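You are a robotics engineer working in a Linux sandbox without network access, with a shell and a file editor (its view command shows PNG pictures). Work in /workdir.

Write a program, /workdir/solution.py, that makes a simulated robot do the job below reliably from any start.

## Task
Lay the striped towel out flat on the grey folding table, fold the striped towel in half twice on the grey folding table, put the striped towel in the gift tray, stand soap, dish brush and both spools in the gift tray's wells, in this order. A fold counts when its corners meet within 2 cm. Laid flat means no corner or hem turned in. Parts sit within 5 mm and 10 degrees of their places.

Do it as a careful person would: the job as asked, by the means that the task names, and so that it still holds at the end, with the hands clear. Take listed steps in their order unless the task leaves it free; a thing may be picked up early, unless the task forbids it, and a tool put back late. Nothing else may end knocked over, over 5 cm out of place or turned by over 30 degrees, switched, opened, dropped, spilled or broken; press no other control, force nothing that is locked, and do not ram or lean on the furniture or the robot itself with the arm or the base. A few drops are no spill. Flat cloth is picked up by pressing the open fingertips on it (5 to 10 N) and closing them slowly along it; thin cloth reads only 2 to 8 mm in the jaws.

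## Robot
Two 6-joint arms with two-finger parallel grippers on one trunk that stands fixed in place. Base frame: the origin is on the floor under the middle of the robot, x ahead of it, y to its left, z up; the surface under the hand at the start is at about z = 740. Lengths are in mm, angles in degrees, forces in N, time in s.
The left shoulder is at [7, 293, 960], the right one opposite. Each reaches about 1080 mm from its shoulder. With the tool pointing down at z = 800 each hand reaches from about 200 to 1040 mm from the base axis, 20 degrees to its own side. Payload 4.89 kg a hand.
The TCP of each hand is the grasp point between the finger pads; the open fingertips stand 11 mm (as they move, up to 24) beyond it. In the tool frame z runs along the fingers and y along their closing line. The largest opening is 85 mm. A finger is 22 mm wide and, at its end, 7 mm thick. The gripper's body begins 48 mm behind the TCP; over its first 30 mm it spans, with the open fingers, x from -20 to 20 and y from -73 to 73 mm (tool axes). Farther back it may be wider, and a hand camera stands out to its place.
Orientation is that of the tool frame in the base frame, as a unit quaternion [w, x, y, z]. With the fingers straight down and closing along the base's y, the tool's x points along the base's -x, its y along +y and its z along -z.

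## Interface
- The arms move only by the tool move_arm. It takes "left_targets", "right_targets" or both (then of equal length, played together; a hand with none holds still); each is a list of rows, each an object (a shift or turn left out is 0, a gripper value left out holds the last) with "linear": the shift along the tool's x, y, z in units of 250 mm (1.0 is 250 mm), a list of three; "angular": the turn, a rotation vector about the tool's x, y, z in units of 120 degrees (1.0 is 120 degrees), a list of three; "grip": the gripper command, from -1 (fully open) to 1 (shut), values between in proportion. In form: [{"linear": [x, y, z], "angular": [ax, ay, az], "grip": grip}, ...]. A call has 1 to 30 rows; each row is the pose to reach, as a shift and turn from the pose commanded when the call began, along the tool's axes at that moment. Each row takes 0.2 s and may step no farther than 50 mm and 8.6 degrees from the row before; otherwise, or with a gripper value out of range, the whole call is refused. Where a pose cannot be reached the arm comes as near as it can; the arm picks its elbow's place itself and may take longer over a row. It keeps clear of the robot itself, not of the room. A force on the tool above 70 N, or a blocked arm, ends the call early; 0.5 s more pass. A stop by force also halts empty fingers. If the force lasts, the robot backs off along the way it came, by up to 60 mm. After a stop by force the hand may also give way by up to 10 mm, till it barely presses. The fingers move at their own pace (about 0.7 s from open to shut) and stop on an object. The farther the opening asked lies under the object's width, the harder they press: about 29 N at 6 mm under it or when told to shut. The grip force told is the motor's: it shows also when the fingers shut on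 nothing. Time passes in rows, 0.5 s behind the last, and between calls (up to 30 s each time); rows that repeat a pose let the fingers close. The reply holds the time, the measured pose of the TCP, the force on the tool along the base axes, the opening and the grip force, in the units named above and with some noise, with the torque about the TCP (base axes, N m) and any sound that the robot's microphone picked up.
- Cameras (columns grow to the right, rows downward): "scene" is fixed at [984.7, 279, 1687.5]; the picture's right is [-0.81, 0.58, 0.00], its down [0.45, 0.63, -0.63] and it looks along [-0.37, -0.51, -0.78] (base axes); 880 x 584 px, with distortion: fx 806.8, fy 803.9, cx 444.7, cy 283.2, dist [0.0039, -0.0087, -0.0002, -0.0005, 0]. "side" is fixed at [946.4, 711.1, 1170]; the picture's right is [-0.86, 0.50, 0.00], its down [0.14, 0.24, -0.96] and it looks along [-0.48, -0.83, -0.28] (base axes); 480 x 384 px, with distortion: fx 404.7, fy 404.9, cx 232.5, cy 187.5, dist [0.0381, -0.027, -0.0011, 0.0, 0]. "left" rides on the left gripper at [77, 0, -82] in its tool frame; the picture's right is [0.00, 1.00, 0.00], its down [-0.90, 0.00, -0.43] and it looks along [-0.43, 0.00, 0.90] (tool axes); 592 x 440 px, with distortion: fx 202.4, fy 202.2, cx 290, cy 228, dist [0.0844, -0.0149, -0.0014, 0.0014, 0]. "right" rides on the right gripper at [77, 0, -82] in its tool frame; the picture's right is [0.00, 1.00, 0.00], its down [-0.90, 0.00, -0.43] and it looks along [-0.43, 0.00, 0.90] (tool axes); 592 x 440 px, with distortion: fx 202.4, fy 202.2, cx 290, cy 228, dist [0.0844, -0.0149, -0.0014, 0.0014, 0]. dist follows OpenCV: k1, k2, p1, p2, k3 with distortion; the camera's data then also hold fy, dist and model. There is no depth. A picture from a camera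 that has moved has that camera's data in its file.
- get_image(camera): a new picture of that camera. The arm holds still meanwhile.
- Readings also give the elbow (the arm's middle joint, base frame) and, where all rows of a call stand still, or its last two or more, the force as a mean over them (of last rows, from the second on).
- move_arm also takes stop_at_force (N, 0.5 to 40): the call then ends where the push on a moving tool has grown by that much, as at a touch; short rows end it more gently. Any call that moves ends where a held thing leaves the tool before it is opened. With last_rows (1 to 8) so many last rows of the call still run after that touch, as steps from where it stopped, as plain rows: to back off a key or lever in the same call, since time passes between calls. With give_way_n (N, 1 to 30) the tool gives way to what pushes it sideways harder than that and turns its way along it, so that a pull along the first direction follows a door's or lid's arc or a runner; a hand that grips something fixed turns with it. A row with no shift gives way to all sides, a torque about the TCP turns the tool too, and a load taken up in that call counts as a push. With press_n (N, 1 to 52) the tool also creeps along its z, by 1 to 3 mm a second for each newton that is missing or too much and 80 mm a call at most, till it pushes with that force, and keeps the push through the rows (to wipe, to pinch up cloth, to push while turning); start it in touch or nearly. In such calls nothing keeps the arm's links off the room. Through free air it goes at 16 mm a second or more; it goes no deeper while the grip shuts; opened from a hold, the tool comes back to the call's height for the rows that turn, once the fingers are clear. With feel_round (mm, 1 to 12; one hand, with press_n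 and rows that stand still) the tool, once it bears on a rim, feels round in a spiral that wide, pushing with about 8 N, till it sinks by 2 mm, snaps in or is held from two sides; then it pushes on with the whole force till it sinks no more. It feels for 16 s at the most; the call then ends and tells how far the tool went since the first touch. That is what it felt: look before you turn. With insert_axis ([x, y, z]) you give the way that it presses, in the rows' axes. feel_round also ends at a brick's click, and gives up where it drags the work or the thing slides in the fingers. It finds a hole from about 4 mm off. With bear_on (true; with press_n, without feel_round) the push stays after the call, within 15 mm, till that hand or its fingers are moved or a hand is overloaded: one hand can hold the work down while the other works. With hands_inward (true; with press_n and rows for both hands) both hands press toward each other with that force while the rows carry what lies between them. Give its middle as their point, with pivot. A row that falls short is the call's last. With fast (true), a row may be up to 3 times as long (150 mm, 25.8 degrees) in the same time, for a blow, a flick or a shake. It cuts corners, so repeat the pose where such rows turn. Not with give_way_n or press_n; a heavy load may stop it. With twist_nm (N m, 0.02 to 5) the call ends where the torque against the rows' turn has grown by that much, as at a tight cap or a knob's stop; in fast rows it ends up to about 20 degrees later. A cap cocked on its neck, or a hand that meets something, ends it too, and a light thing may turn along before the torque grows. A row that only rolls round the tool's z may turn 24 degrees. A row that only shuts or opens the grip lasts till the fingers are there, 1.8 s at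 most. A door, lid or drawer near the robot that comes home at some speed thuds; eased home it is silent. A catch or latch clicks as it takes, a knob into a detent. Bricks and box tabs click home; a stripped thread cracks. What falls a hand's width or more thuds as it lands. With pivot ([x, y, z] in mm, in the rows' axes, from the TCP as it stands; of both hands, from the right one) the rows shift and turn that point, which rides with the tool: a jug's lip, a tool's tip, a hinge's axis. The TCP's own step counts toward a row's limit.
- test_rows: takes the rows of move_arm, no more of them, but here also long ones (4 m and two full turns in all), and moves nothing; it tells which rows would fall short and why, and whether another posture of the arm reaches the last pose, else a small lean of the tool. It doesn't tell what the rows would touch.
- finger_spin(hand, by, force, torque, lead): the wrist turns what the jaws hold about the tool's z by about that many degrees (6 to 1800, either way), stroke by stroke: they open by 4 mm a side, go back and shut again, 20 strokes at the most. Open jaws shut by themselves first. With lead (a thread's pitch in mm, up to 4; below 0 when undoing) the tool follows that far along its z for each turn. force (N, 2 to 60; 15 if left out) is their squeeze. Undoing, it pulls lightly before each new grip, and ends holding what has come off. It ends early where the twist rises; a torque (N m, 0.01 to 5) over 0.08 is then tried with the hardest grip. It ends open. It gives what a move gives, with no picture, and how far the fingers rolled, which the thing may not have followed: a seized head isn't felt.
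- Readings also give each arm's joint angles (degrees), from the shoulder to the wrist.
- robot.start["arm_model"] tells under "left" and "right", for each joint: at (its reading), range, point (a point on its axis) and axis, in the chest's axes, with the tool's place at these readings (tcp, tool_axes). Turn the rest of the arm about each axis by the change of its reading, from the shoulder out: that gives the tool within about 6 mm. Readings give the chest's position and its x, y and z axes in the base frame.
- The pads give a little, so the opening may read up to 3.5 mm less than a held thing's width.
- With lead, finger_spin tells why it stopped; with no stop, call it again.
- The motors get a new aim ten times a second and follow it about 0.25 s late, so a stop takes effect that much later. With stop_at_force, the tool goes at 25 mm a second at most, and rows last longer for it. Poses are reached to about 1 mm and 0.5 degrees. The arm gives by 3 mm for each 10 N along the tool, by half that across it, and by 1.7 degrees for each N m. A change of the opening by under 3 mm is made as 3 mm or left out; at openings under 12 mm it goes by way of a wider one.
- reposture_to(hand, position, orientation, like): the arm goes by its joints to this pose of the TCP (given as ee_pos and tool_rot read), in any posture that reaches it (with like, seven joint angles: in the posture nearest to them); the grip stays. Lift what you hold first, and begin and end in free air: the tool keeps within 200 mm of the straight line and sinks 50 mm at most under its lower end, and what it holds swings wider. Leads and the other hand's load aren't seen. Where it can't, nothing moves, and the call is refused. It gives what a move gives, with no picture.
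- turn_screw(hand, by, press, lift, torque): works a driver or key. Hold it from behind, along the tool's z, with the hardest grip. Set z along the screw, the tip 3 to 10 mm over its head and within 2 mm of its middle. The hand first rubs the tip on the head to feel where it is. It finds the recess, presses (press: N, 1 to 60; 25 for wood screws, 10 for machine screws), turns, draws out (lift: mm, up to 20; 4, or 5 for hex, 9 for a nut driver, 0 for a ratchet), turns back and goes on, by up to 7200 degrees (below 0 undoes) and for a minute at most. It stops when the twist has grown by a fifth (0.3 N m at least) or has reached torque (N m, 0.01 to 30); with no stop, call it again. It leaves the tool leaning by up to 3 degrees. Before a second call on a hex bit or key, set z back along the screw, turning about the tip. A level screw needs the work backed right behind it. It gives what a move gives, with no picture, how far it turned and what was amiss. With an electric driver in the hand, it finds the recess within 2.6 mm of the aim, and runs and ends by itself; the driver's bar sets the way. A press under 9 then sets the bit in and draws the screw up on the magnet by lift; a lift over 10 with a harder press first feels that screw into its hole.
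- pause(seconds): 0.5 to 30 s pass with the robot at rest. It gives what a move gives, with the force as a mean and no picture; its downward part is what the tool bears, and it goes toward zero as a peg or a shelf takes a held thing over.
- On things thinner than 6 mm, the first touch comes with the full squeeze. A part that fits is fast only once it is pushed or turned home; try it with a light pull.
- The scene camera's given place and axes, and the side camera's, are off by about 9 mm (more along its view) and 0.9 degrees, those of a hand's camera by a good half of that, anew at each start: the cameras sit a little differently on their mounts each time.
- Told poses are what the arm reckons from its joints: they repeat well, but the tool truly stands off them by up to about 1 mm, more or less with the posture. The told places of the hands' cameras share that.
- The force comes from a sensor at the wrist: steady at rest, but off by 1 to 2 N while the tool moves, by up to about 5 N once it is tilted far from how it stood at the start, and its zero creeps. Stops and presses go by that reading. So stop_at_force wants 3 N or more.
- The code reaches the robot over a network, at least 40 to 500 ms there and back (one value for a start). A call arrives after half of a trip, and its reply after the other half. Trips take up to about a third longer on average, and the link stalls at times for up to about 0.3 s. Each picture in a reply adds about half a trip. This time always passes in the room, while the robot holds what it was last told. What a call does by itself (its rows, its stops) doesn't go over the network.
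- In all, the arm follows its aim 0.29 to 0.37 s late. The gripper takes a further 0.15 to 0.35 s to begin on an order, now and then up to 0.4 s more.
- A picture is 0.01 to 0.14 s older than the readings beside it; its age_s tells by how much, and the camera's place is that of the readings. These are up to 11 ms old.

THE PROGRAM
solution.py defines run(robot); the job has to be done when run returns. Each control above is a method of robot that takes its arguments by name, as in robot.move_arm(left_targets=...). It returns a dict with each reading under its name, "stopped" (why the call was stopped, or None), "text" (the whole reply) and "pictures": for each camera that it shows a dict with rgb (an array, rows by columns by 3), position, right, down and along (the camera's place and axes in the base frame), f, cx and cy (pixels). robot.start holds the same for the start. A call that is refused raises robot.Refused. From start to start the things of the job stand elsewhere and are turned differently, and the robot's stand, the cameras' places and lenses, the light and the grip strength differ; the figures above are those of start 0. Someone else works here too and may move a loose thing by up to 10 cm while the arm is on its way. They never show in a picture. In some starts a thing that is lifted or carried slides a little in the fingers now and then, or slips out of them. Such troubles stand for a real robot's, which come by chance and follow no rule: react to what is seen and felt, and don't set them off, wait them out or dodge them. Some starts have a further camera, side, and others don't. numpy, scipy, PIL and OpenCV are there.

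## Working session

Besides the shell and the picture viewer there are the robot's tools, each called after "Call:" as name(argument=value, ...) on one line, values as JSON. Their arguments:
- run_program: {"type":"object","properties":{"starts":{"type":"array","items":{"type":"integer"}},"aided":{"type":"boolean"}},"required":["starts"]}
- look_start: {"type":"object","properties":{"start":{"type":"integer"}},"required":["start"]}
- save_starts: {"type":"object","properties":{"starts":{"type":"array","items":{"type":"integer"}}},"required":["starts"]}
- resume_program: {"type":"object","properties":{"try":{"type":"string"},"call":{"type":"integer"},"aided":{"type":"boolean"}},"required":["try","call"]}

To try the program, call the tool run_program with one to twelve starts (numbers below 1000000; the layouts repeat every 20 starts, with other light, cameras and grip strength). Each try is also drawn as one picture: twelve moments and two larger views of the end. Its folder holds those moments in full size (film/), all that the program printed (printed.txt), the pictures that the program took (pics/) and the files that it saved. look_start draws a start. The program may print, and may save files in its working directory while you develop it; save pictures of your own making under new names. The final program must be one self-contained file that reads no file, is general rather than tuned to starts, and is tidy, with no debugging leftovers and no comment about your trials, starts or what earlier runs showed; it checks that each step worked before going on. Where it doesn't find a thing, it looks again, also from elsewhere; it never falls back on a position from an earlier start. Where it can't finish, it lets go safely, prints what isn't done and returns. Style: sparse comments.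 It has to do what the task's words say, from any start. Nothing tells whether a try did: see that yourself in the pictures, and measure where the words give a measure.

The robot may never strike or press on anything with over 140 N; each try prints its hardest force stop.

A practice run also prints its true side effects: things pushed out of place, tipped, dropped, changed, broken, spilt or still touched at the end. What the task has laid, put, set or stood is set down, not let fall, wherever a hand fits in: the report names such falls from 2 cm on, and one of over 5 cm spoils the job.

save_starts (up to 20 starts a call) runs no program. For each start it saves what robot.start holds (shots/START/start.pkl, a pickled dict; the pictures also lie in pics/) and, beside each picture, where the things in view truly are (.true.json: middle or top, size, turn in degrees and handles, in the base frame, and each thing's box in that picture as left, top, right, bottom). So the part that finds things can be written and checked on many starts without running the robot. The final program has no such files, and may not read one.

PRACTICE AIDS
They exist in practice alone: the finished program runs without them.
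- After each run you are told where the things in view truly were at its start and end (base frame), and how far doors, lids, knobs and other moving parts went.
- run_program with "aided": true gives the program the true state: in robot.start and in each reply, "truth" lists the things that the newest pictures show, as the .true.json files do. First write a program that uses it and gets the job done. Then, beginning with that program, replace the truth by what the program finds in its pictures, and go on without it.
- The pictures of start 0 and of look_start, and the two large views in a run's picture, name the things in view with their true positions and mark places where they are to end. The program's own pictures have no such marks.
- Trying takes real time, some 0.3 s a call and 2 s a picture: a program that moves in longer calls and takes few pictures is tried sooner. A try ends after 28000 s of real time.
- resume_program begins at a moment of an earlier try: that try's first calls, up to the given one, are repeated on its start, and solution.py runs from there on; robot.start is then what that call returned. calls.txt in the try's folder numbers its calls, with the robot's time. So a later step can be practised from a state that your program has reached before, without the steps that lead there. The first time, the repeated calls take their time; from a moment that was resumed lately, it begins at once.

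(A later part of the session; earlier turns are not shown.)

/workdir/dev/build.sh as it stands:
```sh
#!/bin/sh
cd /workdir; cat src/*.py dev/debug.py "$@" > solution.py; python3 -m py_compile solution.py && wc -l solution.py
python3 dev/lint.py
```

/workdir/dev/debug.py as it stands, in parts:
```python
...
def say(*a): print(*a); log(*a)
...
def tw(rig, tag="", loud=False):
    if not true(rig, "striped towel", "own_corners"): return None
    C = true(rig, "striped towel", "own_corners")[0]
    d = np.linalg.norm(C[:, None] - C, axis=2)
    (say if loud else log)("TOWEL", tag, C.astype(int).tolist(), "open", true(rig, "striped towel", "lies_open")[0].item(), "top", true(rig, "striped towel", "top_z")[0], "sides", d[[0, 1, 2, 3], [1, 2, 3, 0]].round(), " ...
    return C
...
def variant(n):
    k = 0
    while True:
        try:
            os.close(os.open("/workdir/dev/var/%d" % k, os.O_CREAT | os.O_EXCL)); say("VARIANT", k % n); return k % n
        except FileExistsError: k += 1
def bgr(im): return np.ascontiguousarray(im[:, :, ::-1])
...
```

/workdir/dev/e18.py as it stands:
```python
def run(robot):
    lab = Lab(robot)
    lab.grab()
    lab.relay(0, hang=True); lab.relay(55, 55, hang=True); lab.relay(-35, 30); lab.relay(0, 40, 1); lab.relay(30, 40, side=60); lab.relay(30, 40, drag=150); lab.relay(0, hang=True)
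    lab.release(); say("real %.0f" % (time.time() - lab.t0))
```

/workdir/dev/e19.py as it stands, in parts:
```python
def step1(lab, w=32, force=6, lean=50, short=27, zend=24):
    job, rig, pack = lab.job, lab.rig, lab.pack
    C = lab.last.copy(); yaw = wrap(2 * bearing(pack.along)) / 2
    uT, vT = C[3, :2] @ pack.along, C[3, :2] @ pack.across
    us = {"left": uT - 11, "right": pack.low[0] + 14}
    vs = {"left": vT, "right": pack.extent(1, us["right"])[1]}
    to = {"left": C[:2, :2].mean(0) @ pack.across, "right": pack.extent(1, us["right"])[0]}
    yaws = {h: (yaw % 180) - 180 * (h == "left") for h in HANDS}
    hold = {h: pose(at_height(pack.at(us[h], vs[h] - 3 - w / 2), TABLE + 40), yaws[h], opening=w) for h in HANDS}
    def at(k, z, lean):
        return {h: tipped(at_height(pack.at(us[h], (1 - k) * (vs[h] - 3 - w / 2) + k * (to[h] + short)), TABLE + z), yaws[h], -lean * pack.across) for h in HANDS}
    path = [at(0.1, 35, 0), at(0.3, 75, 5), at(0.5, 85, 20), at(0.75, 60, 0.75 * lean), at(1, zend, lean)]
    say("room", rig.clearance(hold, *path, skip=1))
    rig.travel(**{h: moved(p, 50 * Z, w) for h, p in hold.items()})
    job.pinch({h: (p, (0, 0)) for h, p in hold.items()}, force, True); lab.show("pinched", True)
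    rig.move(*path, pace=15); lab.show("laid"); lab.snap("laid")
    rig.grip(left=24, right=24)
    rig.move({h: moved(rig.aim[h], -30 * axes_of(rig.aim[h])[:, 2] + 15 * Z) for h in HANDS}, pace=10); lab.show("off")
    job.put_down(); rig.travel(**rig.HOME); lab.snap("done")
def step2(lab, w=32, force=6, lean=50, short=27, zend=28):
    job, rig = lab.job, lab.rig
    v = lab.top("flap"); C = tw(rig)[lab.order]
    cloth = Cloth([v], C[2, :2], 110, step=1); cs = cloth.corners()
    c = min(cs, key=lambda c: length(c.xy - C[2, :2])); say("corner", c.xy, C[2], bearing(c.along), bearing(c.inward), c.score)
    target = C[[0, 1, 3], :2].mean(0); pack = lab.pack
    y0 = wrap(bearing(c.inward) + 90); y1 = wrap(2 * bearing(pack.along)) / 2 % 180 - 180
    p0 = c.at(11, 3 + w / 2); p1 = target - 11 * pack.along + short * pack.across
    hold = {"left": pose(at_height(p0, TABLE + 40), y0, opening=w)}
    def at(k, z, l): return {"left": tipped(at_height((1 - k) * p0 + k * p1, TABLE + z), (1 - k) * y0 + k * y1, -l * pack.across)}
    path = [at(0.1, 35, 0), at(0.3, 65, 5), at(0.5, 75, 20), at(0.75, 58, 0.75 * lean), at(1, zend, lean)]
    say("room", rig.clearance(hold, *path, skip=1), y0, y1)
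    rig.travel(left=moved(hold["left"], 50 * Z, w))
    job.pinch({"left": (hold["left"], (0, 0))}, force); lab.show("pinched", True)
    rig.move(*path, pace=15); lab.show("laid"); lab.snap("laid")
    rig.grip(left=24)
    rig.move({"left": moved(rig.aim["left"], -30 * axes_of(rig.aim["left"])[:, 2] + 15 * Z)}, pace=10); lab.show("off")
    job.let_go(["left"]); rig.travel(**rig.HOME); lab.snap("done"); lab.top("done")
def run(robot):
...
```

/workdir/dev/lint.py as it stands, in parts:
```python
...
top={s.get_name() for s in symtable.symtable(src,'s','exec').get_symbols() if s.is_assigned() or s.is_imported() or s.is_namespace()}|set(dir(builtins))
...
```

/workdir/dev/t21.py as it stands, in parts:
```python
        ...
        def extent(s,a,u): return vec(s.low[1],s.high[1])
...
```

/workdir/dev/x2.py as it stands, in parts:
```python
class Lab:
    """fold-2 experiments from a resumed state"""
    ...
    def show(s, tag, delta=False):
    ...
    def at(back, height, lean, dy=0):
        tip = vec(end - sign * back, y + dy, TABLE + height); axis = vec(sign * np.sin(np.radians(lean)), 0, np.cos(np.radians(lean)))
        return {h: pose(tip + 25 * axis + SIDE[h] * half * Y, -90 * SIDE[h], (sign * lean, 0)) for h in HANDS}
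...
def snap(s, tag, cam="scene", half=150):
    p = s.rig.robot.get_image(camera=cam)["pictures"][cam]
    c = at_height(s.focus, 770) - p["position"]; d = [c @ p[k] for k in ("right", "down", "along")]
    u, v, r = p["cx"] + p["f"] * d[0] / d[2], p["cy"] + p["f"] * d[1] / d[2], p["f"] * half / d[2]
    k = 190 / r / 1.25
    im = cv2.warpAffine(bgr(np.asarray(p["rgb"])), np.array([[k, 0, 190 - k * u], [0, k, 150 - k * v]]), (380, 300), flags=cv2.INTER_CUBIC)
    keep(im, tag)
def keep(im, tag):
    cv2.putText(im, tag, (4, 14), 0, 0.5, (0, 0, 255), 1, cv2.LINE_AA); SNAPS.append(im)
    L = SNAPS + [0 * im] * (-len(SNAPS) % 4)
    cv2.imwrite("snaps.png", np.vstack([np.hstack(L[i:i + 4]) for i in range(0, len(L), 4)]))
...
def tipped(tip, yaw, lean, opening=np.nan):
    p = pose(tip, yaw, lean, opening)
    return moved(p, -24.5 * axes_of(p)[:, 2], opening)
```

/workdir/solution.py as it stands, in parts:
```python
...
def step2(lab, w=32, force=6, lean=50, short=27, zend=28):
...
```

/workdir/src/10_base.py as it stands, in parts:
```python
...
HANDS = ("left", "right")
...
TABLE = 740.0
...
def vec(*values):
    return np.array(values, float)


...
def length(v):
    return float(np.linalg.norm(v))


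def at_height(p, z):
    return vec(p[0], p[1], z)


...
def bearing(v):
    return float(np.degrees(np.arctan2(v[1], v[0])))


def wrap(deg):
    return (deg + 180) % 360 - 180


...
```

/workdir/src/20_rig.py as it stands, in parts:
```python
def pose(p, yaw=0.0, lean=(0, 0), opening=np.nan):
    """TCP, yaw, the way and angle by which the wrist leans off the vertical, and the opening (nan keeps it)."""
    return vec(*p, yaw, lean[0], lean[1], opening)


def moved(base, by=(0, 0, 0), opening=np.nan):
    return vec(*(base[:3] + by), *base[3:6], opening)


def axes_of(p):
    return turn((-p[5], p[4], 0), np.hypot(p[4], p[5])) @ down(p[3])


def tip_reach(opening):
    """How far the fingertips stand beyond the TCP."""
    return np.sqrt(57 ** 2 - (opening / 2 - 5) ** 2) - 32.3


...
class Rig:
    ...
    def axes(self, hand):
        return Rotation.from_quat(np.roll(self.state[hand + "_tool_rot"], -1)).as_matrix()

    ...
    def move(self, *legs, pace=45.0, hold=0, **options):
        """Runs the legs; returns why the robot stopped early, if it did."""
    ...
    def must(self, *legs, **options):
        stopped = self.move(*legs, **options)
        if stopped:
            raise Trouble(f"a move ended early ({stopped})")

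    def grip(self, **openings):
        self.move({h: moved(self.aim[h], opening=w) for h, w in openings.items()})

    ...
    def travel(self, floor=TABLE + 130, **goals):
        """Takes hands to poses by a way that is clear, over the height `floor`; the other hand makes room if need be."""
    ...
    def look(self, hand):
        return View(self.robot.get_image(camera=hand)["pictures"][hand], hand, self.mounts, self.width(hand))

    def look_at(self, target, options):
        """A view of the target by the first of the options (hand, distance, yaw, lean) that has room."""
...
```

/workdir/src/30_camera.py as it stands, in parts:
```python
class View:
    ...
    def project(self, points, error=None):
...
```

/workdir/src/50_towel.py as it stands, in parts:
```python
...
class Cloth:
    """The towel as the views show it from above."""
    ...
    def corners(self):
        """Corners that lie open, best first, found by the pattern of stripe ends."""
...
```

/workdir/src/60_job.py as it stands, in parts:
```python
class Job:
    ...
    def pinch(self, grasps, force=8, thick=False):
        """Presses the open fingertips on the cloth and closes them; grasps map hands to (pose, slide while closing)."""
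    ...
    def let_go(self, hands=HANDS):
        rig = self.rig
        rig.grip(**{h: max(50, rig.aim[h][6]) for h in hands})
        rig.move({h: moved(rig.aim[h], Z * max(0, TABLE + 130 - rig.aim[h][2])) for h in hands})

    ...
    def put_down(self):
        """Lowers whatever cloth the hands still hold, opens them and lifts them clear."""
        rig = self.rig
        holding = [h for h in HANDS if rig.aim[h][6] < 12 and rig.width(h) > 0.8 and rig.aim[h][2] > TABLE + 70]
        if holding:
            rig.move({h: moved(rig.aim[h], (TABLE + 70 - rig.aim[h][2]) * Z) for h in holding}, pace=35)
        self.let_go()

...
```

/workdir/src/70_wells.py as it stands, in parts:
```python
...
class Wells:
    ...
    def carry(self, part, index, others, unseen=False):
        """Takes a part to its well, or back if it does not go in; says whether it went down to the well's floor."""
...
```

```bash
cd /workdir; tail -3 runs/057_start51/calls.txt | cut -c1-400; grep -n "SHORT" -A6 runs/051_start60/log.txt | cut -c1-250 | head -20; ls runs/057_start51; cat dev/fake.py; cat dev/t22.py
```

```text
110 215.4 s move_arm
111 216.7 s move_arm
112 217.9 s move_arm
283:SHORT clock: 421.4
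284-left_ee_pos: [659.8, 4.0, 839.7]
285-left_tool_rot: [0.003, 0.001, 1.0, 0.002]
286-left_force:  
287-a move ended early (fell short)
288-  [423.3|1.6s] {} None l p[659.8   4.  839.7] y-0 l[-0. -0.] f[ 0.3 -0.2  0.1] w85.2 r p[409.5 161.7 852. ] y0 l[-0. -0.] f[-0.8 -0.1  0.1] w84.8
289-  [424.5|0.8s] {} None l p[659.6   4.1 870.7] y-0 l[-0. -0.] f[ 0.3  0.  -0.6] w85.2 r p[409.7 161.9 870.1] y0 l[-0. -0.] f[-0.4  0.3 -0.3] w84.8
calls.txt
film
film.png
log.txt
pics
printed.txt
snaps.png
solution.py
view000.pkl
# kinematic stand-in for dry runs
class Fake:
    class Refused(Exception): pass
    def __init__(s, n):
        s.start = pickle.load(open(f'/workdir/shots/{n}/start.pkl', 'rb')); s.s = dict(s.start); s.arms = {h: Arm(s.start, h) for h in HANDS}
    def move_arm(s, **kw):
        st = dict(s.s); st['stopped'] = None
        for h in HANDS:
            rows = kw.get(h + '_targets')
            if not rows: continue
            assert len(rows) <= 30
            p0 = np.array(st[h + '_ee_pos']); R0 = Rotation.from_quat(np.roll(st[h + '_tool_rot'], -1)).as_matrix()
            q = np.array(st[h + '_joint angles'])[Arm.JOINTS]; lp, lR = p0, R0
            for r in rows:
                p = p0 + R0 @ np.array(r['linear']) * 250; R = R0 @ Rotation.from_rotvec(np.radians(r['angular']) * 120).as_matrix()
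                assert length(p - lp) <= 50 and np.degrees(Rotation.from_matrix(lR.T @ R).magnitude()) <= 8.6, (p - lp, np.degrees(Rotation.from_matrix(lR.T @ R).magnitude()))
                lp, lR = p, R
                lean = -unit(R[:2, 2]) * np.degrees(np.arccos(np.clip(-R[2, 2], -1, 1)))
                yaw = bearing((turn((lean[1], -lean[0], 0), length(lean)) @ R)[:, 1]) - 90
                q2 = s.arms[h].solve(pose(p, yaw, lean), q)
                if q2 is None: print('fake: unreachable', h, p, yaw, lean)
                else: q = q2
            st[h + '_ee_pos'] = p; st[h + '_tool_rot'] = np.roll(Rotation.from_matrix(R).as_quat(), 1); st[h + '_joint angles'] = np.insert(q, 2, 0)
            st[h + '_gripper_width'] = max((1 - rows[-1]['grip']) * 42.5, 2.5)
        st['clock'] = st['clock'] + 0.2 * len(rows or kw['left_targets']) + 0.7
        s.s = st
        return st
    def get_image(s, camera): return s.start
exec(open('/workdir/dev/lib.py').read()); exec(open('/workdir/dev/fake.py').read())
st=pickle.load(open('/workdir/shots/11/start.pkl','rb'))
rig=Rig(Fake(11)); rig.wall=-600; rig.back=2000
for y in (70,150):
  for sgn in (-1,1):
    for lean in (40,50,60,70,80):
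        out=[]
        for x in (450,500,550,600,650,700,750):
            r=[]
            for z in (35,50):
                a={h:pose((x,y+SIDE[h]*74,900),-90*SIDE[h],(0,0),4) for h in HANDS}
                b={h:pose((x,y+SIDE[h]*74,740+z),-90*SIDE[h],(sgn*lean,0),4) for h in HANDS}
                r.append(max(-99,rig.clearance(a,b,skip=2)))
            out.append('%4.0f/%-4.0f'%tuple(r))
        print(y,sgn*lean,*out)
```

View /workdir/runs/057_start51/film/11_218s.png

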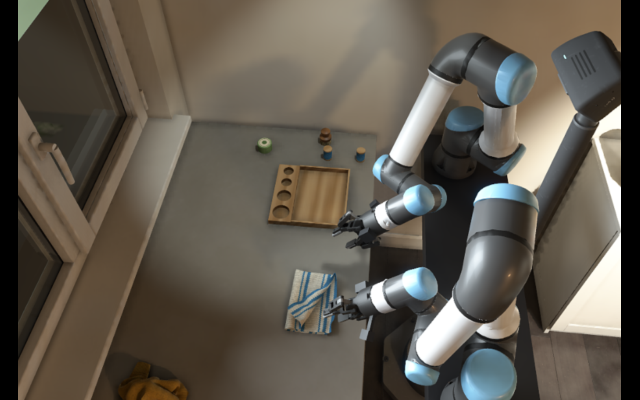

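```bash
cd /workdir; python3 - <<'EOF'
s=open('dev/e19.py').read()
s=s.replace('job.pinch({h: (p, (0, 0)) for h, p in hold.items()}, force, True); lab.show("pinched", True)','job.pinch({h: (p, -slide * pack.across) for h, p in hold.items()}, force, True); lab.show("pinched", True)')
s=s.replace('def step1(lab, w=32, force=6, lean=50, short=27, zend=24):','def step1(lab, w=32, force=6, lean=50, short=27, zend=24, slide=13, high=100):')
s=s.replace('path = [at(0.1, 35, 0), at(0.3, 75, 5), at(0.5, 85, 20), at(0.75, 60, 0.75 * lean), at(1, zend, lean)]','path = [at(0.14, 45, 0), at(0.3, 0.85 * high, 5), at(0.5, high, 20), at(0.75, 0.75 * high, 0.75 * lean), at(1, zend, lean)]')
s=s.replace('job.put_down(); rig.travel(**rig.HOME); lab.snap("done")','rig.move({h: pose(at_height(rig.aim[h], TABLE + 130), rig.aim[h][3]) for h in HANDS}); rig.travel(**rig.HOME); lab.snap("done")')
s=s.replace('job.let_go(["left"]); rig.travel','rig.move({h: pose(at_height(rig.aim[h], TABLE + 130), rig.aim[h][3]) for h in ["left"]}); rig.travel')
s=s.replace('job.pinch({"left": (hold["left"], (0, 0))}, force)','job.pinch({"left": (hold["left"], 13 * c.inward)}, force, True)')
s=s.replace('''lab.top("flap"); C = tw(rig)[lab.order]
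    cloth = Cloth([v], C[2, :2], 110, step=1); cs''','''lab.top("flap"); C = tw(rig)[lab.order]
    cloth = Cloth([v], C[2, :2], 110, step=1, level=C[2, 2]); cs''')
open('dev/e19.py','w').write(s)
EOF
sh dev/build.sh dev/x2.py dev/e19.py
```

```text
1661 solution.py
ATTR? self second 1172
```

Call:
resume_program(try="044_start51", call=98, aided=true)

```text
start 51: the program ran to its end; ended at 248 s after 29 calls; force stops 0; side effects: none; picture: runs/058_start51/film.png
truly, at the start (base frame, mm): striped towel middle [518.0, 6.0, 762.0], its own corners [[488.0, 132.0, 741.0], [568.0, 45.0, 741.0], [446.0, -28.0, 750.0], [547.0, 80.0, 774.0]], 25% lying open; grey folding table top [688.0, 103.0, 740.0], turned -90.0 degrees; gift tray top [508.0, -262.0, 745.0], turned -90.0 degrees; round soap middle [736.0, -474.0, 757.0], turned -164.0 degrees; dish brush middle [517.0, -532.0, 771.0], turned -169.0 degrees; yarn spool middle [383.0, -456.0, 765.0], turned 178.0 degrees; yarn spool middle [502.0, -453.0, 765.0], turned -135.0 degrees; gift tray middle [542.0, -262.0, 752.0], turned -90.0 degrees
truly, at the end (base frame, mm): striped towel middle [491.0, 139.0, 745.0], its own corners [[425.0, 231.0, 748.0], [430.0, 231.0, 743.0], [446.0, 234.0, 762.0], [433.0, 232.0, 759.0]], 26% lying open; grey folding table top [688.0, 103.0, 740.0], turned -90.0 degrees; gift tray top [508.0, -262.0, 745.0], turned -90.0 degrees; round soap middle [736.0, -474.0, 757.0], turned -164.0 degrees; dish brush middle [517.0, -532.0, 771.0], turned -169.0 degrees; yarn spool middle [383.0, -456.0, 765.0], turned 178.0 degrees; yarn spool middle [502.0, -453.0, 765.0], turned -135.0 degrees; gift tray middle [542.0, -262.0, 752.0], turned -90.0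 degrees
room 22.99793669778923
pinched   [[2,-1,-1],[1,-1,0],[-19,-1,0],[-21,-2,-8]]  top 15 w 4.7 6.5
laid      [[-48,22,6],[-44,23,0],[103,-64,6],[-12,20,20]] xy 174 3d 174 top 36 w 1.9 5.3
off       [[-40,21,5],[-36,22,0],[110,-64,4],[-32,22,17]] xy 172 3d 172 top 33 w 23.9 23.9
corner [577.  144.3] [577. 145. 747.] -147.72136697264486 122.23606885331662 0.9627919066758054
room 32.24827225652746 -147.76393114668338 -90.0
pinched   [[0,1,0],[1,0,0],[-14,23,-4],[1,1,-1]]  top 28 w 4.3 23.9
laid      [[-12,-1,5],[-7,-1,0],[22,2,25],[-4,0,16]] xy 34 3d 40 top 36 w 2.5 23.9
off       [[-8,-1,5],[-4,-1,0],[12,2,19],[0,0,16]] xy 21 3d 25 top 22 w 24.5 23.9
[[425. 231. 748.]
 [430. 231. 743.]
 [446. 234. 762.]
 [433. 232. 759.]] real 123
```

View /workdir/runs/058_start51/snaps.png

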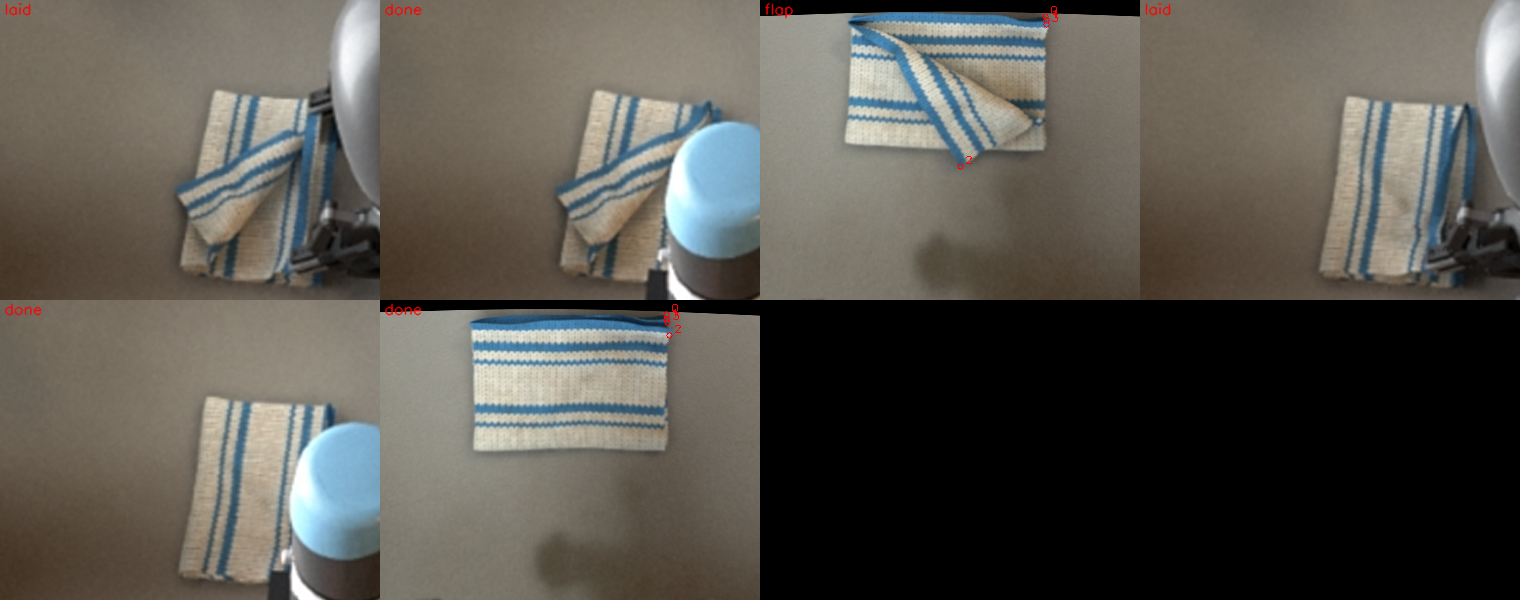

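```bash
cd /workdir; python3 - <<'EOF'
s=open('dev/e19.py').read()
s=s[:s.index('def run(robot)')]
open('dev/s19.py','w').write(s+'''
def sideview(lab, tag, at=None):
    rig = lab.rig; c = tw(rig)[lab.order][[0, 1, 3]].mean(0) if at is None else at
    v = rig.look_at(vec(c[0] + 15, c[1], 748), [("left", d, -90, (0, k)) for d in (110, 130) for k in (45, 35, 25, 10)])
    uv = v.project(vec(c[0] + 25, c[1], 750)); k = 2.2
    keep(cv2.warpAffine(bgr(v.rgb), np.array([[k, 0, 190 - k * uv[0]], [0, k, 150 - k * uv[1]]]), (380, 300), flags=cv2.INTER_CUBIC), tag)
    rig.move({"left": pose(at_height(rig.aim["left"], TABLE + 130), rig.aim["left"][3])})
def pat(lab, xy, force, shift=(0, 0), opening=0, yaw=0):
    rig = lab.rig; p = pose(at_height(xy, TABLE + tip_reach(opening) + 20), yaw, opening=opening)
    rig.travel(left=moved(p, 30 * Z, opening)); rig.must({"left": p}, pace=30)
    rig.move({"left": p}, hold=7, press_n=force)
    if length(shift): rig.move({"left": moved(rig.aim["left"], at_height(shift, 0))}, pace=5, press_n=force)
    lab.show("pressed"); rig.move({"left": moved(rig.aim["left"], 60 * Z)}, hold=3); lab.show("pat %d" % force)
''')
EOF
cat > dev/e19.py <<'EOF'
def run(robot):
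    lab = Lab(robot); lab.focus = lab.pack.middle - (40, 0); lab.snap = lambda tag: None
    sideview(lab, "F1")
    step1(lab, short=21); sideview(lab, "s1")
    step2(lab, short=15); sideview(lab, "s2")
    c = tw(lab.rig)[:, :2].mean(0)
    pat(lab, c + (8, -10), 10); sideview(lab, "pat")
    lab.rig.robot.pause(seconds=5); lab.rig.move({"left": moved(lab.rig.aim["left"])}); lab.show("later")
    say(tw(lab.rig)[lab.order], "real %.0f" % (time.time() - lab.t0))
EOF
sh dev/build.sh dev/x2.py dev/s19.py dev/e19.py
```

```text
1679 solution.py
ATTR? self second 1172
```

Call:
resume_program(try="044_start51", call=98, aided=true)

```text
start 51: the program ran to its end; ended at 290 s after 43 calls; force stops 0; side effects: none; picture: runs/059_start51/film.png
truly, at the start (base frame, mm): striped towel middle [518.0, 6.0, 762.0], its own corners [[488.0, 132.0, 741.0], [568.0, 45.0, 741.0], [446.0, -28.0, 750.0], [547.0, 80.0, 774.0]], 25% lying open; grey folding table top [688.0, 103.0, 740.0], turned -90.0 degrees; gift tray top [508.0, -262.0, 745.0], turned -90.0 degrees; round soap middle [736.0, -474.0, 757.0], turned -164.0 degrees; dish brush middle [517.0, -532.0, 771.0], turned -169.0 degrees; yarn spool middle [383.0, -456.0, 765.0], turned 178.0 degrees; yarn spool middle [502.0, -453.0, 765.0], turned -135.0 degrees; gift tray middle [542.0, -262.0, 752.0], turned -90.0 degrees
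truly, at the end (base frame, mm): striped towel middle [484.0, 145.0, 745.0], its own corners [[435.0, 246.0, 745.0], [437.0, 240.0, 742.0], [423.0, 237.0, 755.0], [406.0, 231.0, 749.0]], 27% lying open; grey folding table top [688.0, 103.0, 740.0], turned -90.0 degrees; gift tray top [508.0, -262.0, 745.0], turned -90.0 degrees; round soap middle [736.0, -474.0, 757.0], turned -164.0 degrees; dish brush middle [517.0, -532.0, 771.0], turned -169.0 degrees; yarn spool middle [383.0, -456.0, 765.0], turned 178.0 degrees; yarn spool middle [502.0, -453.0, 765.0], turned -135.0 degrees; gift tray middle [542.0, -262.0, 752.0], turned -90.0 degrees
room 22.997615982213503
pinched   [[10,9,-1],[5,4,-1],[-15,0,0],[-18,-4,-7]]  top 15 w 3.7 6.8
laid      [[-42,28,6],[-40,24,0],[98,-63,10],[-16,12,23]] xy 166 3d 166 top 31 w 1.9 4.3
off       [[-29,28,6],[-28,24,0],[110,-64,11],[-54,12,14]] xy 181 3d 181 top 30 w 23.9 24.5
corner [572.5 148.4] [573. 150. 752.] -146.2894215771089 123.65673045600161 0.9624064635571229
room 32.250720267139855 -146.34326954399842 -90.0
pinched   [[1,2,-1],[2,1,1],[-18,24,-8],[1,2,0]]  top 31 w 3.1 24.5
laid      [[4,7,5],[6,2,0],[10,-1,27],[-21,-8,13]] xy 32 3d 35 top 36 w 2.8 24.5
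off       [[8,8,6],[10,3,0],[-1,-3,19],[-17,-7,13]] xy 29 3d 32 top 30 w 23.9 24.5
pressed   [[8,8,1],[10,2,0],[2,-6,4],[-22,-4,1]] xy 33 3d 33 top 29 w 0.0 24.5
pat 10    [[10,8,3],[12,2,0],[-2,-2,13],[-19,-8,7]] xy 33 3d 33 top 29 w 0.0 24.5
later     [[10,8,3],[12,2,0],[-2,-2,13],[-19,-8,7]] xy 33 3d 33 top 29 w 85.2 24.5
[[435. 246. 745.]
 [437. 240. 742.]
 [423. 237. 755.]
 [406. 231. 749.]] real 136
```

View /workdir/runs/059_start51/snaps.png

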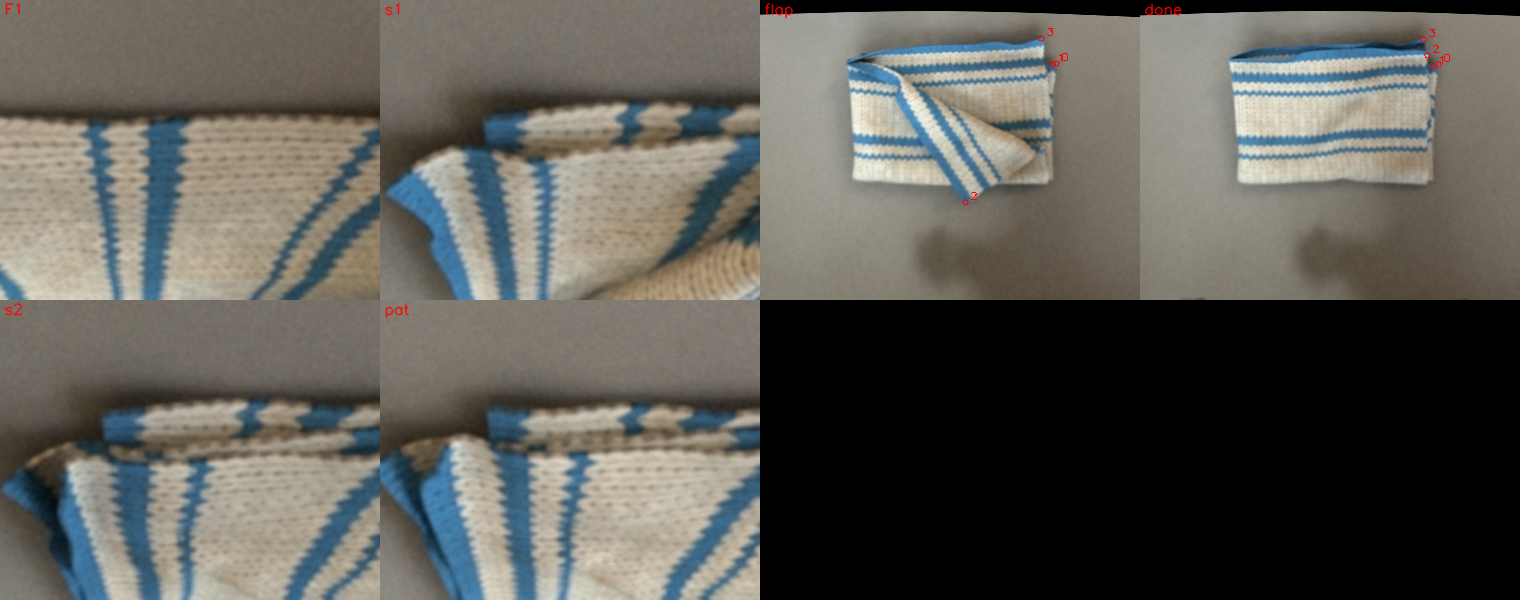

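```bash
cd /workdir; cat >> dev/s19.py <<'EOF'
def jaws(lab, tag, hand="left", k=2.6):
    rig = lab.rig; v = rig.look(hand); uv = v.project(rig.at(hand) + rig.axes(hand) @ vec(11, 0, 24))
    keep(cv2.warpAffine(bgr(v.rgb), np.array([[k, 0, 190 - k * uv[0]], [0, k, 150 - k * uv[1]]]), (380, 300), flags=cv2.INTER_CUBIC), tag)
def trial(lab, far, face, w, force=6, inset=11, slide=None):
    job, rig, pack = lab.job, lab.rig, lab.pack
    C = lab.last = tw(rig)[lab.order]; c = C[3 if far else 0, :2]; inward = -pack.across if far else pack.across
    p = pose(at_height(c - inset * pack.along + (face + w / 2) * inward, TABLE + 40), -90, opening=w)
    rig.travel(TABLE + 60, left=moved(p, 25 * Z, w))
    job.pinch({"left": (p, (w / 2 - 2 if slide is None else slide) * inward)}, force, True); tag = "f%d w%d %dN" % (face, w, force); lab.show(tag, True)
    low = rig.aim["left"].copy()
    rig.move({"left": moved(low, at_height(8 * inward, 35))}, pace=12, hold=2); lab.show("  lifted", True); jaws(lab, tag)
    rig.move({"left": moved(low, 8 * Z)}, pace=12); rig.move({"left": moved(low, at_height(-14 * inward, 8), 34)}); rig.move({"left": moved(low, 50 * Z)}); lab.last = C; lab.show("  back", True)
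EOF
cat > dev/e19.py <<'EOF'
def run(robot):
    lab = Lab(robot)
    trial(lab, 1, 3, 21); trial(lab, 0, -5, 38); trial(lab, 1, -5, 26); trial(lab, 0, 3, 26, 4); trial(lab, 1, 7, 40);  trial(lab, 0, -5, 52); trial(lab, 1, 0, 30); trial(lab, 0, 3, 32)
    say("real %.0f" % (time.time() - lab.t0))
EOF
sh dev/build.sh dev/x2.py dev/s19.py dev/e19.py
```

```text
1686 solution.py
ATTR? self second 1172
```

Call:
resume_program(try="044_start51", call=98, aided=true)

```text
start 51: the program ran to its end; ended at 302 s after 75 calls; force stops 0; side effects: none; picture: runs/060_start51/film.png
truly, at the start (base frame, mm): striped towel middle [518.0, 6.0, 762.0], its own corners [[488.0, 132.0, 741.0], [568.0, 45.0, 741.0], [446.0, -28.0, 750.0], [547.0, 80.0, 774.0]], 25% lying open; grey folding table top [688.0, 103.0, 740.0], turned -90.0 degrees; gift tray top [508.0, -262.0, 745.0], turned -90.0 degrees; round soap middle [736.0, -474.0, 757.0], turned -164.0 degrees; dish brush middle [517.0, -532.0, 771.0], turned -169.0 degrees; yarn spool middle [383.0, -456.0, 765.0], turned 178.0 degrees; yarn spool middle [502.0, -453.0, 765.0], turned -135.0 degrees; gift tray middle [542.0, -262.0, 752.0], turned -90.0 degrees
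truly, at the end (base frame, mm): striped towel middle [574.0, 159.0, 744.0], its own corners [[487.0, 255.0, 743.0], [457.0, 249.0, 751.0], [698.0, 255.0, 741.0], [687.0, 240.0, 743.0]], 47% lying open; grey folding table top [688.0, 103.0, 740.0], turned -90.0 degrees; gift tray top [508.0, -262.0, 745.0], turned -90.0 degrees; round soap middle [736.0, -474.0, 757.0], turned -164.0 degrees; dish brush middle [517.0, -532.0, 771.0], turned -169.0 degrees; yarn spool middle [383.0, -456.0, 765.0], turned 178.0 degrees; yarn spool middle [502.0, -453.0, 765.0], turned -135.0 degrees; gift tray middle [542.0, -262.0, 752.0], turned -90.0 degrees; folded baby jumper middle [524.0, 655.0, 802.0], turned -90.0 degrees; yellow baby jumper middle [878.0, 479.0, 765.0], its own corners (two of the hem, then the upper outer ends) [[837.0, 550.0, 742.0], [944.0, 368.0, 745.0], [929.0, 508.0, 744.0], [921.0, 507.0, 741.0]], the middle of its top edge [915.0, 535.0, 755.0], 21% lying open
f3 w21 6N [[3,2,0],[4,3,0],[-5,0,0],[-6,-2,-4]]  top 13 w 1.6 85.2
  lifted  [[0,0,0],[0,-1,0],[6,0,0],[-8,-4,31]]  top 47 w 1.6 85.2
  back    [[3,2,0],[4,2,0],[2,1,0],[-2,2,-1]]  top 16 w 34.4 85.2
f-5 w38 6N [[31,1,-4],[23,-7,-2],[-2,2,0],[-1,2,0]]  top 16 w 2.8 85.2
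  lifted  [[9,0,33],[-12,-1,9],[0,0,0],[0,0,0]]  top 49 w 2.8 85.2
  back    [[12,3,-2],[1,-1,6],[-2,2,0],[-1,2,0]]  top 17 w 33.5 85.2
f-5 w26 6N [[2,4,0],[1,2,0],[-2,-2,3],[-18,-9,9]]  top 17 w 2.8 85.2
  lifted  [[0,0,0],[0,1,0],[3,3,-3],[-9,0,33]]  top 50 w 2.5 85.2
  back    [[1,5,0],[0,3,-1],[1,2,0],[3,0,7]]  top 15 w 34.4 85.2
f3 w26 4N [[27,1,-4],[15,-1,2],[0,0,0],[0,0,0]]  top 22 w 1.9 85.2
  lifted  [[7,0,34],[-9,-1,1],[0,0,0],[0,0,0]]  top 47 w 1.9 85.2
  back    [[4,1,-1],[5,-2,2],[0,0,0],[0,0,0]]  top 17 w 34.1 85.2
f7 w40 6N [[0,2,0],[-1,1,0],[-29,15,8],[-31,0,-8]]  top 24 w 3.7 85.2
  lifted  [[0,0,0],[1,0,0],[-10,4,19],[-9,0,21]]  top 53 w 3.1 85.2
  back    [[5,5,0],[4,3,0],[-11,16,11],[-12,1,-11]]  top 20 w 34.4 85.2
f-5 w52 6N [[44,0,1],[38,7,-9],[3,0,0],[3,1,0]]  top 26 w 4.0 85.2
  lifted  [[8,0,31],[11,0,23],[1,0,0],[0,0,0]]  top 52 w 4.0 85.2
  back    [[18,4,-1],[13,11,-2],[4,0,0],[3,1,0]]  top 20 w 34.1 85.2
f0 w30 6N [[-4,1,-1],[-1,0,0],[-2,4,-11],[-20,-2,-3]]  top 24 w 4.0 85.2
  lifted  [[-1,0,0],[-1,0,0],[-11,8,18],[-10,0,27]]  top 56 w 3.7 85.2
  back    [[-5,2,-1],[-2,1,-1],[6,6,-11],[3,5,-1]]  top 20 w 33.5 85.2
f3 w32 6N [[32,-1,-2],[28,3,-6],[1,0,0],[1,0,0]]  top 24 w 2.8 85.2
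  lifted  [[9,2,19],[-17,-1,8],[0,0,0],[0,0,0]]  top 48 w 2.8 85.2
  back    [[23,1,0],[1,0,4],[1,0,0],[1,0,0]]  top 27 w 33.5 85.2
real 219
```

View /workdir/runs/060_start51/snaps.png

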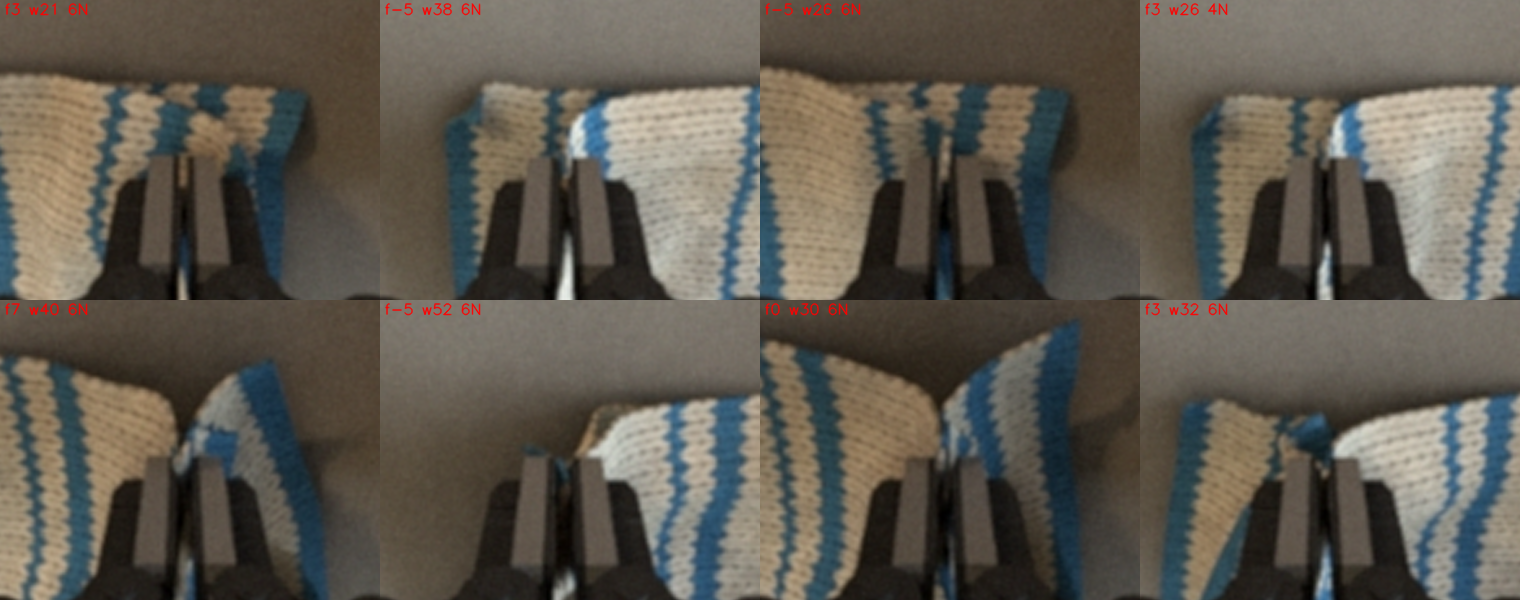

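```bash
cd /workdir; python3 - <<'EOF'
s=open('dev/s19.py').read()
a=s.index('def step1'); b=s.index('def sideview')
new='''def carry(lab, hands, p0, p1, y0, y1, high, lean, zend, target=None):
    rig, pack = lab.rig, lab.pack
    def at(k, z, l): return {h: tipped(at_height((1 - k) * p0[h] + k * p1[h], TABLE + z), (1 - k) * y0[h] + k * y1[h], -l * pack.across) for h in hands}
    rig.move(at(0.14, 45, 0), at(0.3, 0.85 * high, 5), at(0.45, high, 15), pace=18); jaws(lab, "mid")
    if target: p1.update(target())
    rig.move(at(0.75, 0.75 * high, 0.75 * lean), at(1, zend, lean), pace=15, hold=1); jaws(lab, "laid")
    rig.grip(**{h: 24 for h in hands}); jaws(lab, "open")
    rig.move({h: moved(rig.aim[h], -30 * axes_of(rig.aim[h])[:, 2]) for h in hands}, pace=10)
    rig.move({h: pose(at_height(rig.aim[h][:2] + (20, 0), TABLE + 130), rig.aim[h][3]) for h in hands}); lab.show("off")
    say("beyond tip %.0f" % ((p1["left"] - lab.last[3 if len(hands) == 2 else 2, :2]) @ pack.across))
def step1(lab, w=22, face=2, force=6, lean=50, short=22, zend=24, high=100):
    job, rig, pack = lab.job, lab.rig, lab.pack
    C = lab.last.copy(); yaw = wrap(2 * bearing(pack.along)) / 2
    us = pack.low[0] + 14; near, far = pack.extent(1, us)
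    p0 = {"left": C[3, :2] - 11 * pack.along - (face + w / 2) * pack.across, "right": pack.at(us, far - face - w / 2)}
    yaws = {h: (yaw % 180) - 180 * (h == "left") for h in HANDS}
    hold = {h: pose(at_height(p0[h], TABLE + 40), yaws[h], opening=w) for h in HANDS}
    def target():
        D = tw(rig)[lab.order][:2, :2].mean(0)
        return {"left": D - 11 * pack.along + short * pack.across, "right": pack.at(us, near + short) + D - C[:2, :2].mean(0)}
    p1 = target()
    rig.travel(**{h: moved(p, 50 * Z, w) for h, p in hold.items()})
    job.pinch({h: (p, (0, 0)) for h, p in hold.items()}, force, True); lab.show("pinched", True)
    carry(lab, HANDS, p0, p1, yaws, yaws, high, lean, zend, target)
    rig.travel(right=rig.HOME["right"])
def step2(lab, w=22, face=2, force=6, lean=50, short=22, zend=28):
    job, rig, pack = lab.job, lab.rig, lab.pack
    v = lab.top("flap"); C = lab.last = tw(rig)[lab.order]
    cloth = Cloth([v], C[2, :2], 110, step=1, level=C[2, 2])
    c = min(cloth.corners(), key=lambda c: length(c.xy - C[2, :2]))
    y0 = wrap(bearing(c.inward) + 90); y1 = wrap(2 * bearing(pack.along)) / 2 % 180 - 180
    p0 = c.at(11, face + w / 2); p1 = C[:2, :2].mean(0) - 11 * pack.along + short * pack.across
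    hold = pose(at_height(p0, TABLE + 40), y0, opening=w)
    rig.travel(left=moved(hold, 50 * Z, w))
    job.pinch({"left": (hold, (0, 0))}, force, True); lab.show("pinched", True)
    carry(lab, ["left"], {"left": p0}, {"left": p1}, {"left": y0}, {"left": y1}, 75, lean, zend)
'''
open('dev/s19.py','w').write(new+s[b:])
EOF
rm -f dev/var/*; cat > dev/e19.py <<'EOF'
def run(robot):
    kw = [dict(w=22, face=2), dict(w=26, face=-4), dict(w=18, face=4)][variant(3)]; say(kw, time.strftime("%X"))
    lab = Lab(robot); lab.focus = lab.pack.middle - (40, 0)
    step1(lab, **kw); step2(lab, **kw)
    say("real %.0f" % (time.time() - lab.t0))
EOF
sh dev/build.sh dev/x2.py dev/s19.py dev/e19.py
```

```text
1685 solution.py
ATTR? self second 1172
```

Call:
resume_program(try="044_start51", call=98, aided=true)

```text
start 51: the program ran to its end; ended at 247 s after 30 calls; force stops 0; side effects: none; picture: runs/061_start51/film.png
truly, at the start (base frame, mm): striped towel middle [518.0, 6.0, 762.0], its own corners [[488.0, 132.0, 741.0], [568.0, 45.0, 741.0], [446.0, -28.0, 750.0], [547.0, 80.0, 774.0]], 25% lying open; grey folding table top [688.0, 103.0, 740.0], turned -90.0 degrees; gift tray top [508.0, -262.0, 745.0], turned -90.0 degrees; round soap middle [736.0, -474.0, 757.0], turned -164.0 degrees; dish brush middle [517.0, -532.0, 771.0], turned -169.0 degrees; yarn spool middle [383.0, -456.0, 765.0], turned 178.0 degrees; yarn spool middle [502.0, -453.0, 765.0], turned -135.0 degrees; gift tray middle [542.0, -262.0, 752.0], turned -90.0 degrees
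truly, at the end (base frame, mm): striped towel middle [499.0, 139.0, 745.0], its own corners [[437.0, 232.0, 747.0], [441.0, 233.0, 743.0], [446.0, 233.0, 753.0], [442.0, 233.0, 757.0]], 26% lying open; grey folding table top [688.0, 103.0, 740.0], turned -90.0 degrees; gift tray top [508.0, -262.0, 745.0], turned -90.0 degrees; round soap middle [736.0, -474.0, 757.0], turned -164.0 degrees; dish brush middle [517.0, -532.0, 771.0], turned -169.0 degrees; yarn spool middle [383.0, -456.0, 765.0], turned 178.0 degrees; yarn spool middle [502.0, -453.0, 765.0], turned -135.0 degrees; gift tray middle [542.0, -262.0, 752.0], turned -90.0 degrees; folded baby jumper middle [524.0, 655.0, 802.0], turned -90.0 degrees
VARIANT 0
{'w': 22, 'face': 2} 00:00:57
pinched   [[11,1,-1],[10,1,0],[8,-6,4],[-12,-1,-8]]  top 11 w 2.5 1.6
off       [[-51,25,5],[-47,26,0],[139,-76,0],[-42,25,17]] xy 215 3d 215 top 30 w 24.5 23.6
beyond tip 15
pinched   [[0,0,0],[0,0,0],[-7,10,4],[1,0,0]]  top 29 w 1.9 23.6
off       [[-4,-1,4],[0,0,0],[4,0,10],[0,0,14]] xy 9 3d 14 top 24 w 23.6 23.6
beyond tip 15
real 97
```

Call:
resume_program(try="044_start51", call=98, aided=true)

```text
start 51: the program ran to its end; ended at 256 s after 30 calls; force stops 0; side effects: none; picture: runs/062_start51/film.png
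truly, at the start (base frame, mm): striped towel middle [518.0, 6.0, 762.0], its own corners [[488.0, 132.0, 741.0], [568.0, 45.0, 741.0], [446.0, -28.0, 750.0], [547.0, 80.0, 774.0]], 25% lying open; grey folding table top [688.0, 103.0, 740.0], turned -90.0 degrees; gift tray top [508.0, -262.0, 745.0], turned -90.0 degrees; round soap middle [736.0, -474.0, 757.0], turned -164.0 degrees; dish brush middle [517.0, -532.0, 771.0], turned -169.0 degrees; yarn spool middle [383.0, -456.0, 765.0], turned 178.0 degrees; yarn spool middle [502.0, -453.0, 765.0], turned -135.0 degrees; gift tray middle [542.0, -262.0, 752.0], turned -90.0 degrees
truly, at the end (base frame, mm): striped towel middle [484.0, 168.0, 748.0], its own corners [[422.0, 235.0, 745.0], [424.0, 233.0, 743.0], [451.0, 266.0, 772.0], [436.0, 278.0, 741.0]], 25% lying open; grey folding table top [688.0, 103.0, 740.0], turned -90.0 degrees; gift tray top [508.0, -262.0, 745.0], turned -90.0 degrees; round soap middle [736.0, -474.0, 757.0], turned -164.0 degrees; dish brush middle [517.0, -532.0, 771.0], turned -169.0 degrees; yarn spool middle [383.0, -456.0, 765.0], turned 178.0 degrees; yarn spool middle [502.0, -453.0, 765.0], turned -135.0 degrees; gift tray middle [542.0, -262.0, 752.0], turned -90.0 degrees; folded baby jumper middle [524.0, 655.0, 802.0], turned -90.0 degrees
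VARIANT 1
{'w': 26, 'face': -4} 00:02:57
pinched   [[12,6,0],[8,3,-1],[-13,-1,1],[-9,-3,7]]  top 16 w 2.5 6.8
off       [[-5,4,7],[-3,2,0],[7,-4,15],[0,-2,16]] xy 14 3d 19 top 34 w 23.9 23.9
beyond tip 18
pinched   [[5,-5,-8],[3,-5,-2],[1,2,-4],[4,-5,-16]]  top 31 w 7.8 23.9
off       [[-11,-18,4],[-9,-20,2],[18,13,31],[3,25,0]] xy 47 3d 52 top 38 w 24.5 23.9
beyond tip 9
real 122
```

Call:
resume_program(try="044_start51", call=98, aided=true)

```text
start 51: the program ran to its end; ended at 250 s after 30 calls; force stops 0; side effects: none; picture: runs/063_start51/film.png
truly, at the start (base frame, mm): striped towel middle [518.0, 6.0, 762.0], its own corners [[488.0, 132.0, 741.0], [568.0, 45.0, 741.0], [446.0, -28.0, 750.0], [547.0, 80.0, 774.0]], 25% lying open; grey folding table top [688.0, 103.0, 740.0], turned -90.0 degrees; gift tray top [508.0, -262.0, 745.0], turned -90.0 degrees; round soap middle [736.0, -474.0, 757.0], turned -164.0 degrees; dish brush middle [517.0, -532.0, 771.0], turned -169.0 degrees; yarn spool middle [383.0, -456.0, 765.0], turned 178.0 degrees; yarn spool middle [502.0, -453.0, 765.0], turned -135.0 degrees; gift tray middle [542.0, -262.0, 752.0], turned -90.0 degrees
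truly, at the end (base frame, mm): striped towel middle [532.0, 149.0, 746.0], its own corners [[431.0, 233.0, 748.0], [435.0, 234.0, 743.0], [700.0, 226.0, 741.0], [446.0, 242.0, 764.0]], 42% lying open; grey folding table top [688.0, 103.0, 740.0], turned -90.0 degrees; gift tray top [508.0, -262.0, 745.0], turned -90.0 degrees; round soap middle [736.0, -474.0, 757.0], turned -164.0 degrees; dish brush middle [517.0, -532.0, 771.0], turned -169.0 degrees; yarn spool middle [383.0, -456.0, 765.0], turned 178.0 degrees; yarn spool middle [502.0, -453.0, 765.0], turned -135.0 degrees; gift tray middle [542.0, -262.0, 752.0], turned -90.0 degrees; folded baby jumper middle [524.0, 655.0, 802.0], turned -90.0 degrees
VARIANT 2
{'w': 18, 'face': 4} 00:05:25
pinched   [[4,1,-1],[4,1,0],[0,-1,0],[2,-1,-3]]  top 10 w 0.0 1.6
off       [[-135,3,7],[-130,3,2],[134,-3,0],[130,-2,7]] xy 269 3d 269 top 9 w 23.9 23.9
beyond tip -240
pinched   [[1,1,-1],[1,1,0],[1,-3,0],[1,-5,-4]]  top 12 w 1.6 23.9
off       [[-72,-1,7],[-68,0,2],[197,-8,0],[-57,8,23]] xy 269 3d 269 top 34 w 24.5 23.9
beyond tip -246
real 80
```

```bash
cd /workdir; cat > dev/sn.py <<'EOF'
import cv2, sys, numpy as np, glob
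ims=[cv2.imread(f) for r in sys.argv[2:] for f in sorted(glob.glob(f'/workdir/runs/{r}*/snaps.png'))]
T=[[im[i:i+300,j:j+380] for i in range(0,im.shape[0],300) for j in range(0,im.shape[1],380)] for im in ims]
T=[[t for t in row if t.any()] for row in T]; n=max(map(len,T)); k=float(sys.argv[1])
out=np.vstack([np.hstack(row+[0*row[0]]*(n-len(row))) for row in T])
cv2.imwrite('/tmp/a.png',cv2.resize(out,None,fx=k,fy=k,interpolation=cv2.INTER_AREA))
EOF
python3 dev/sn.py 0.65 061 062 063
```

```text
(no output)
```

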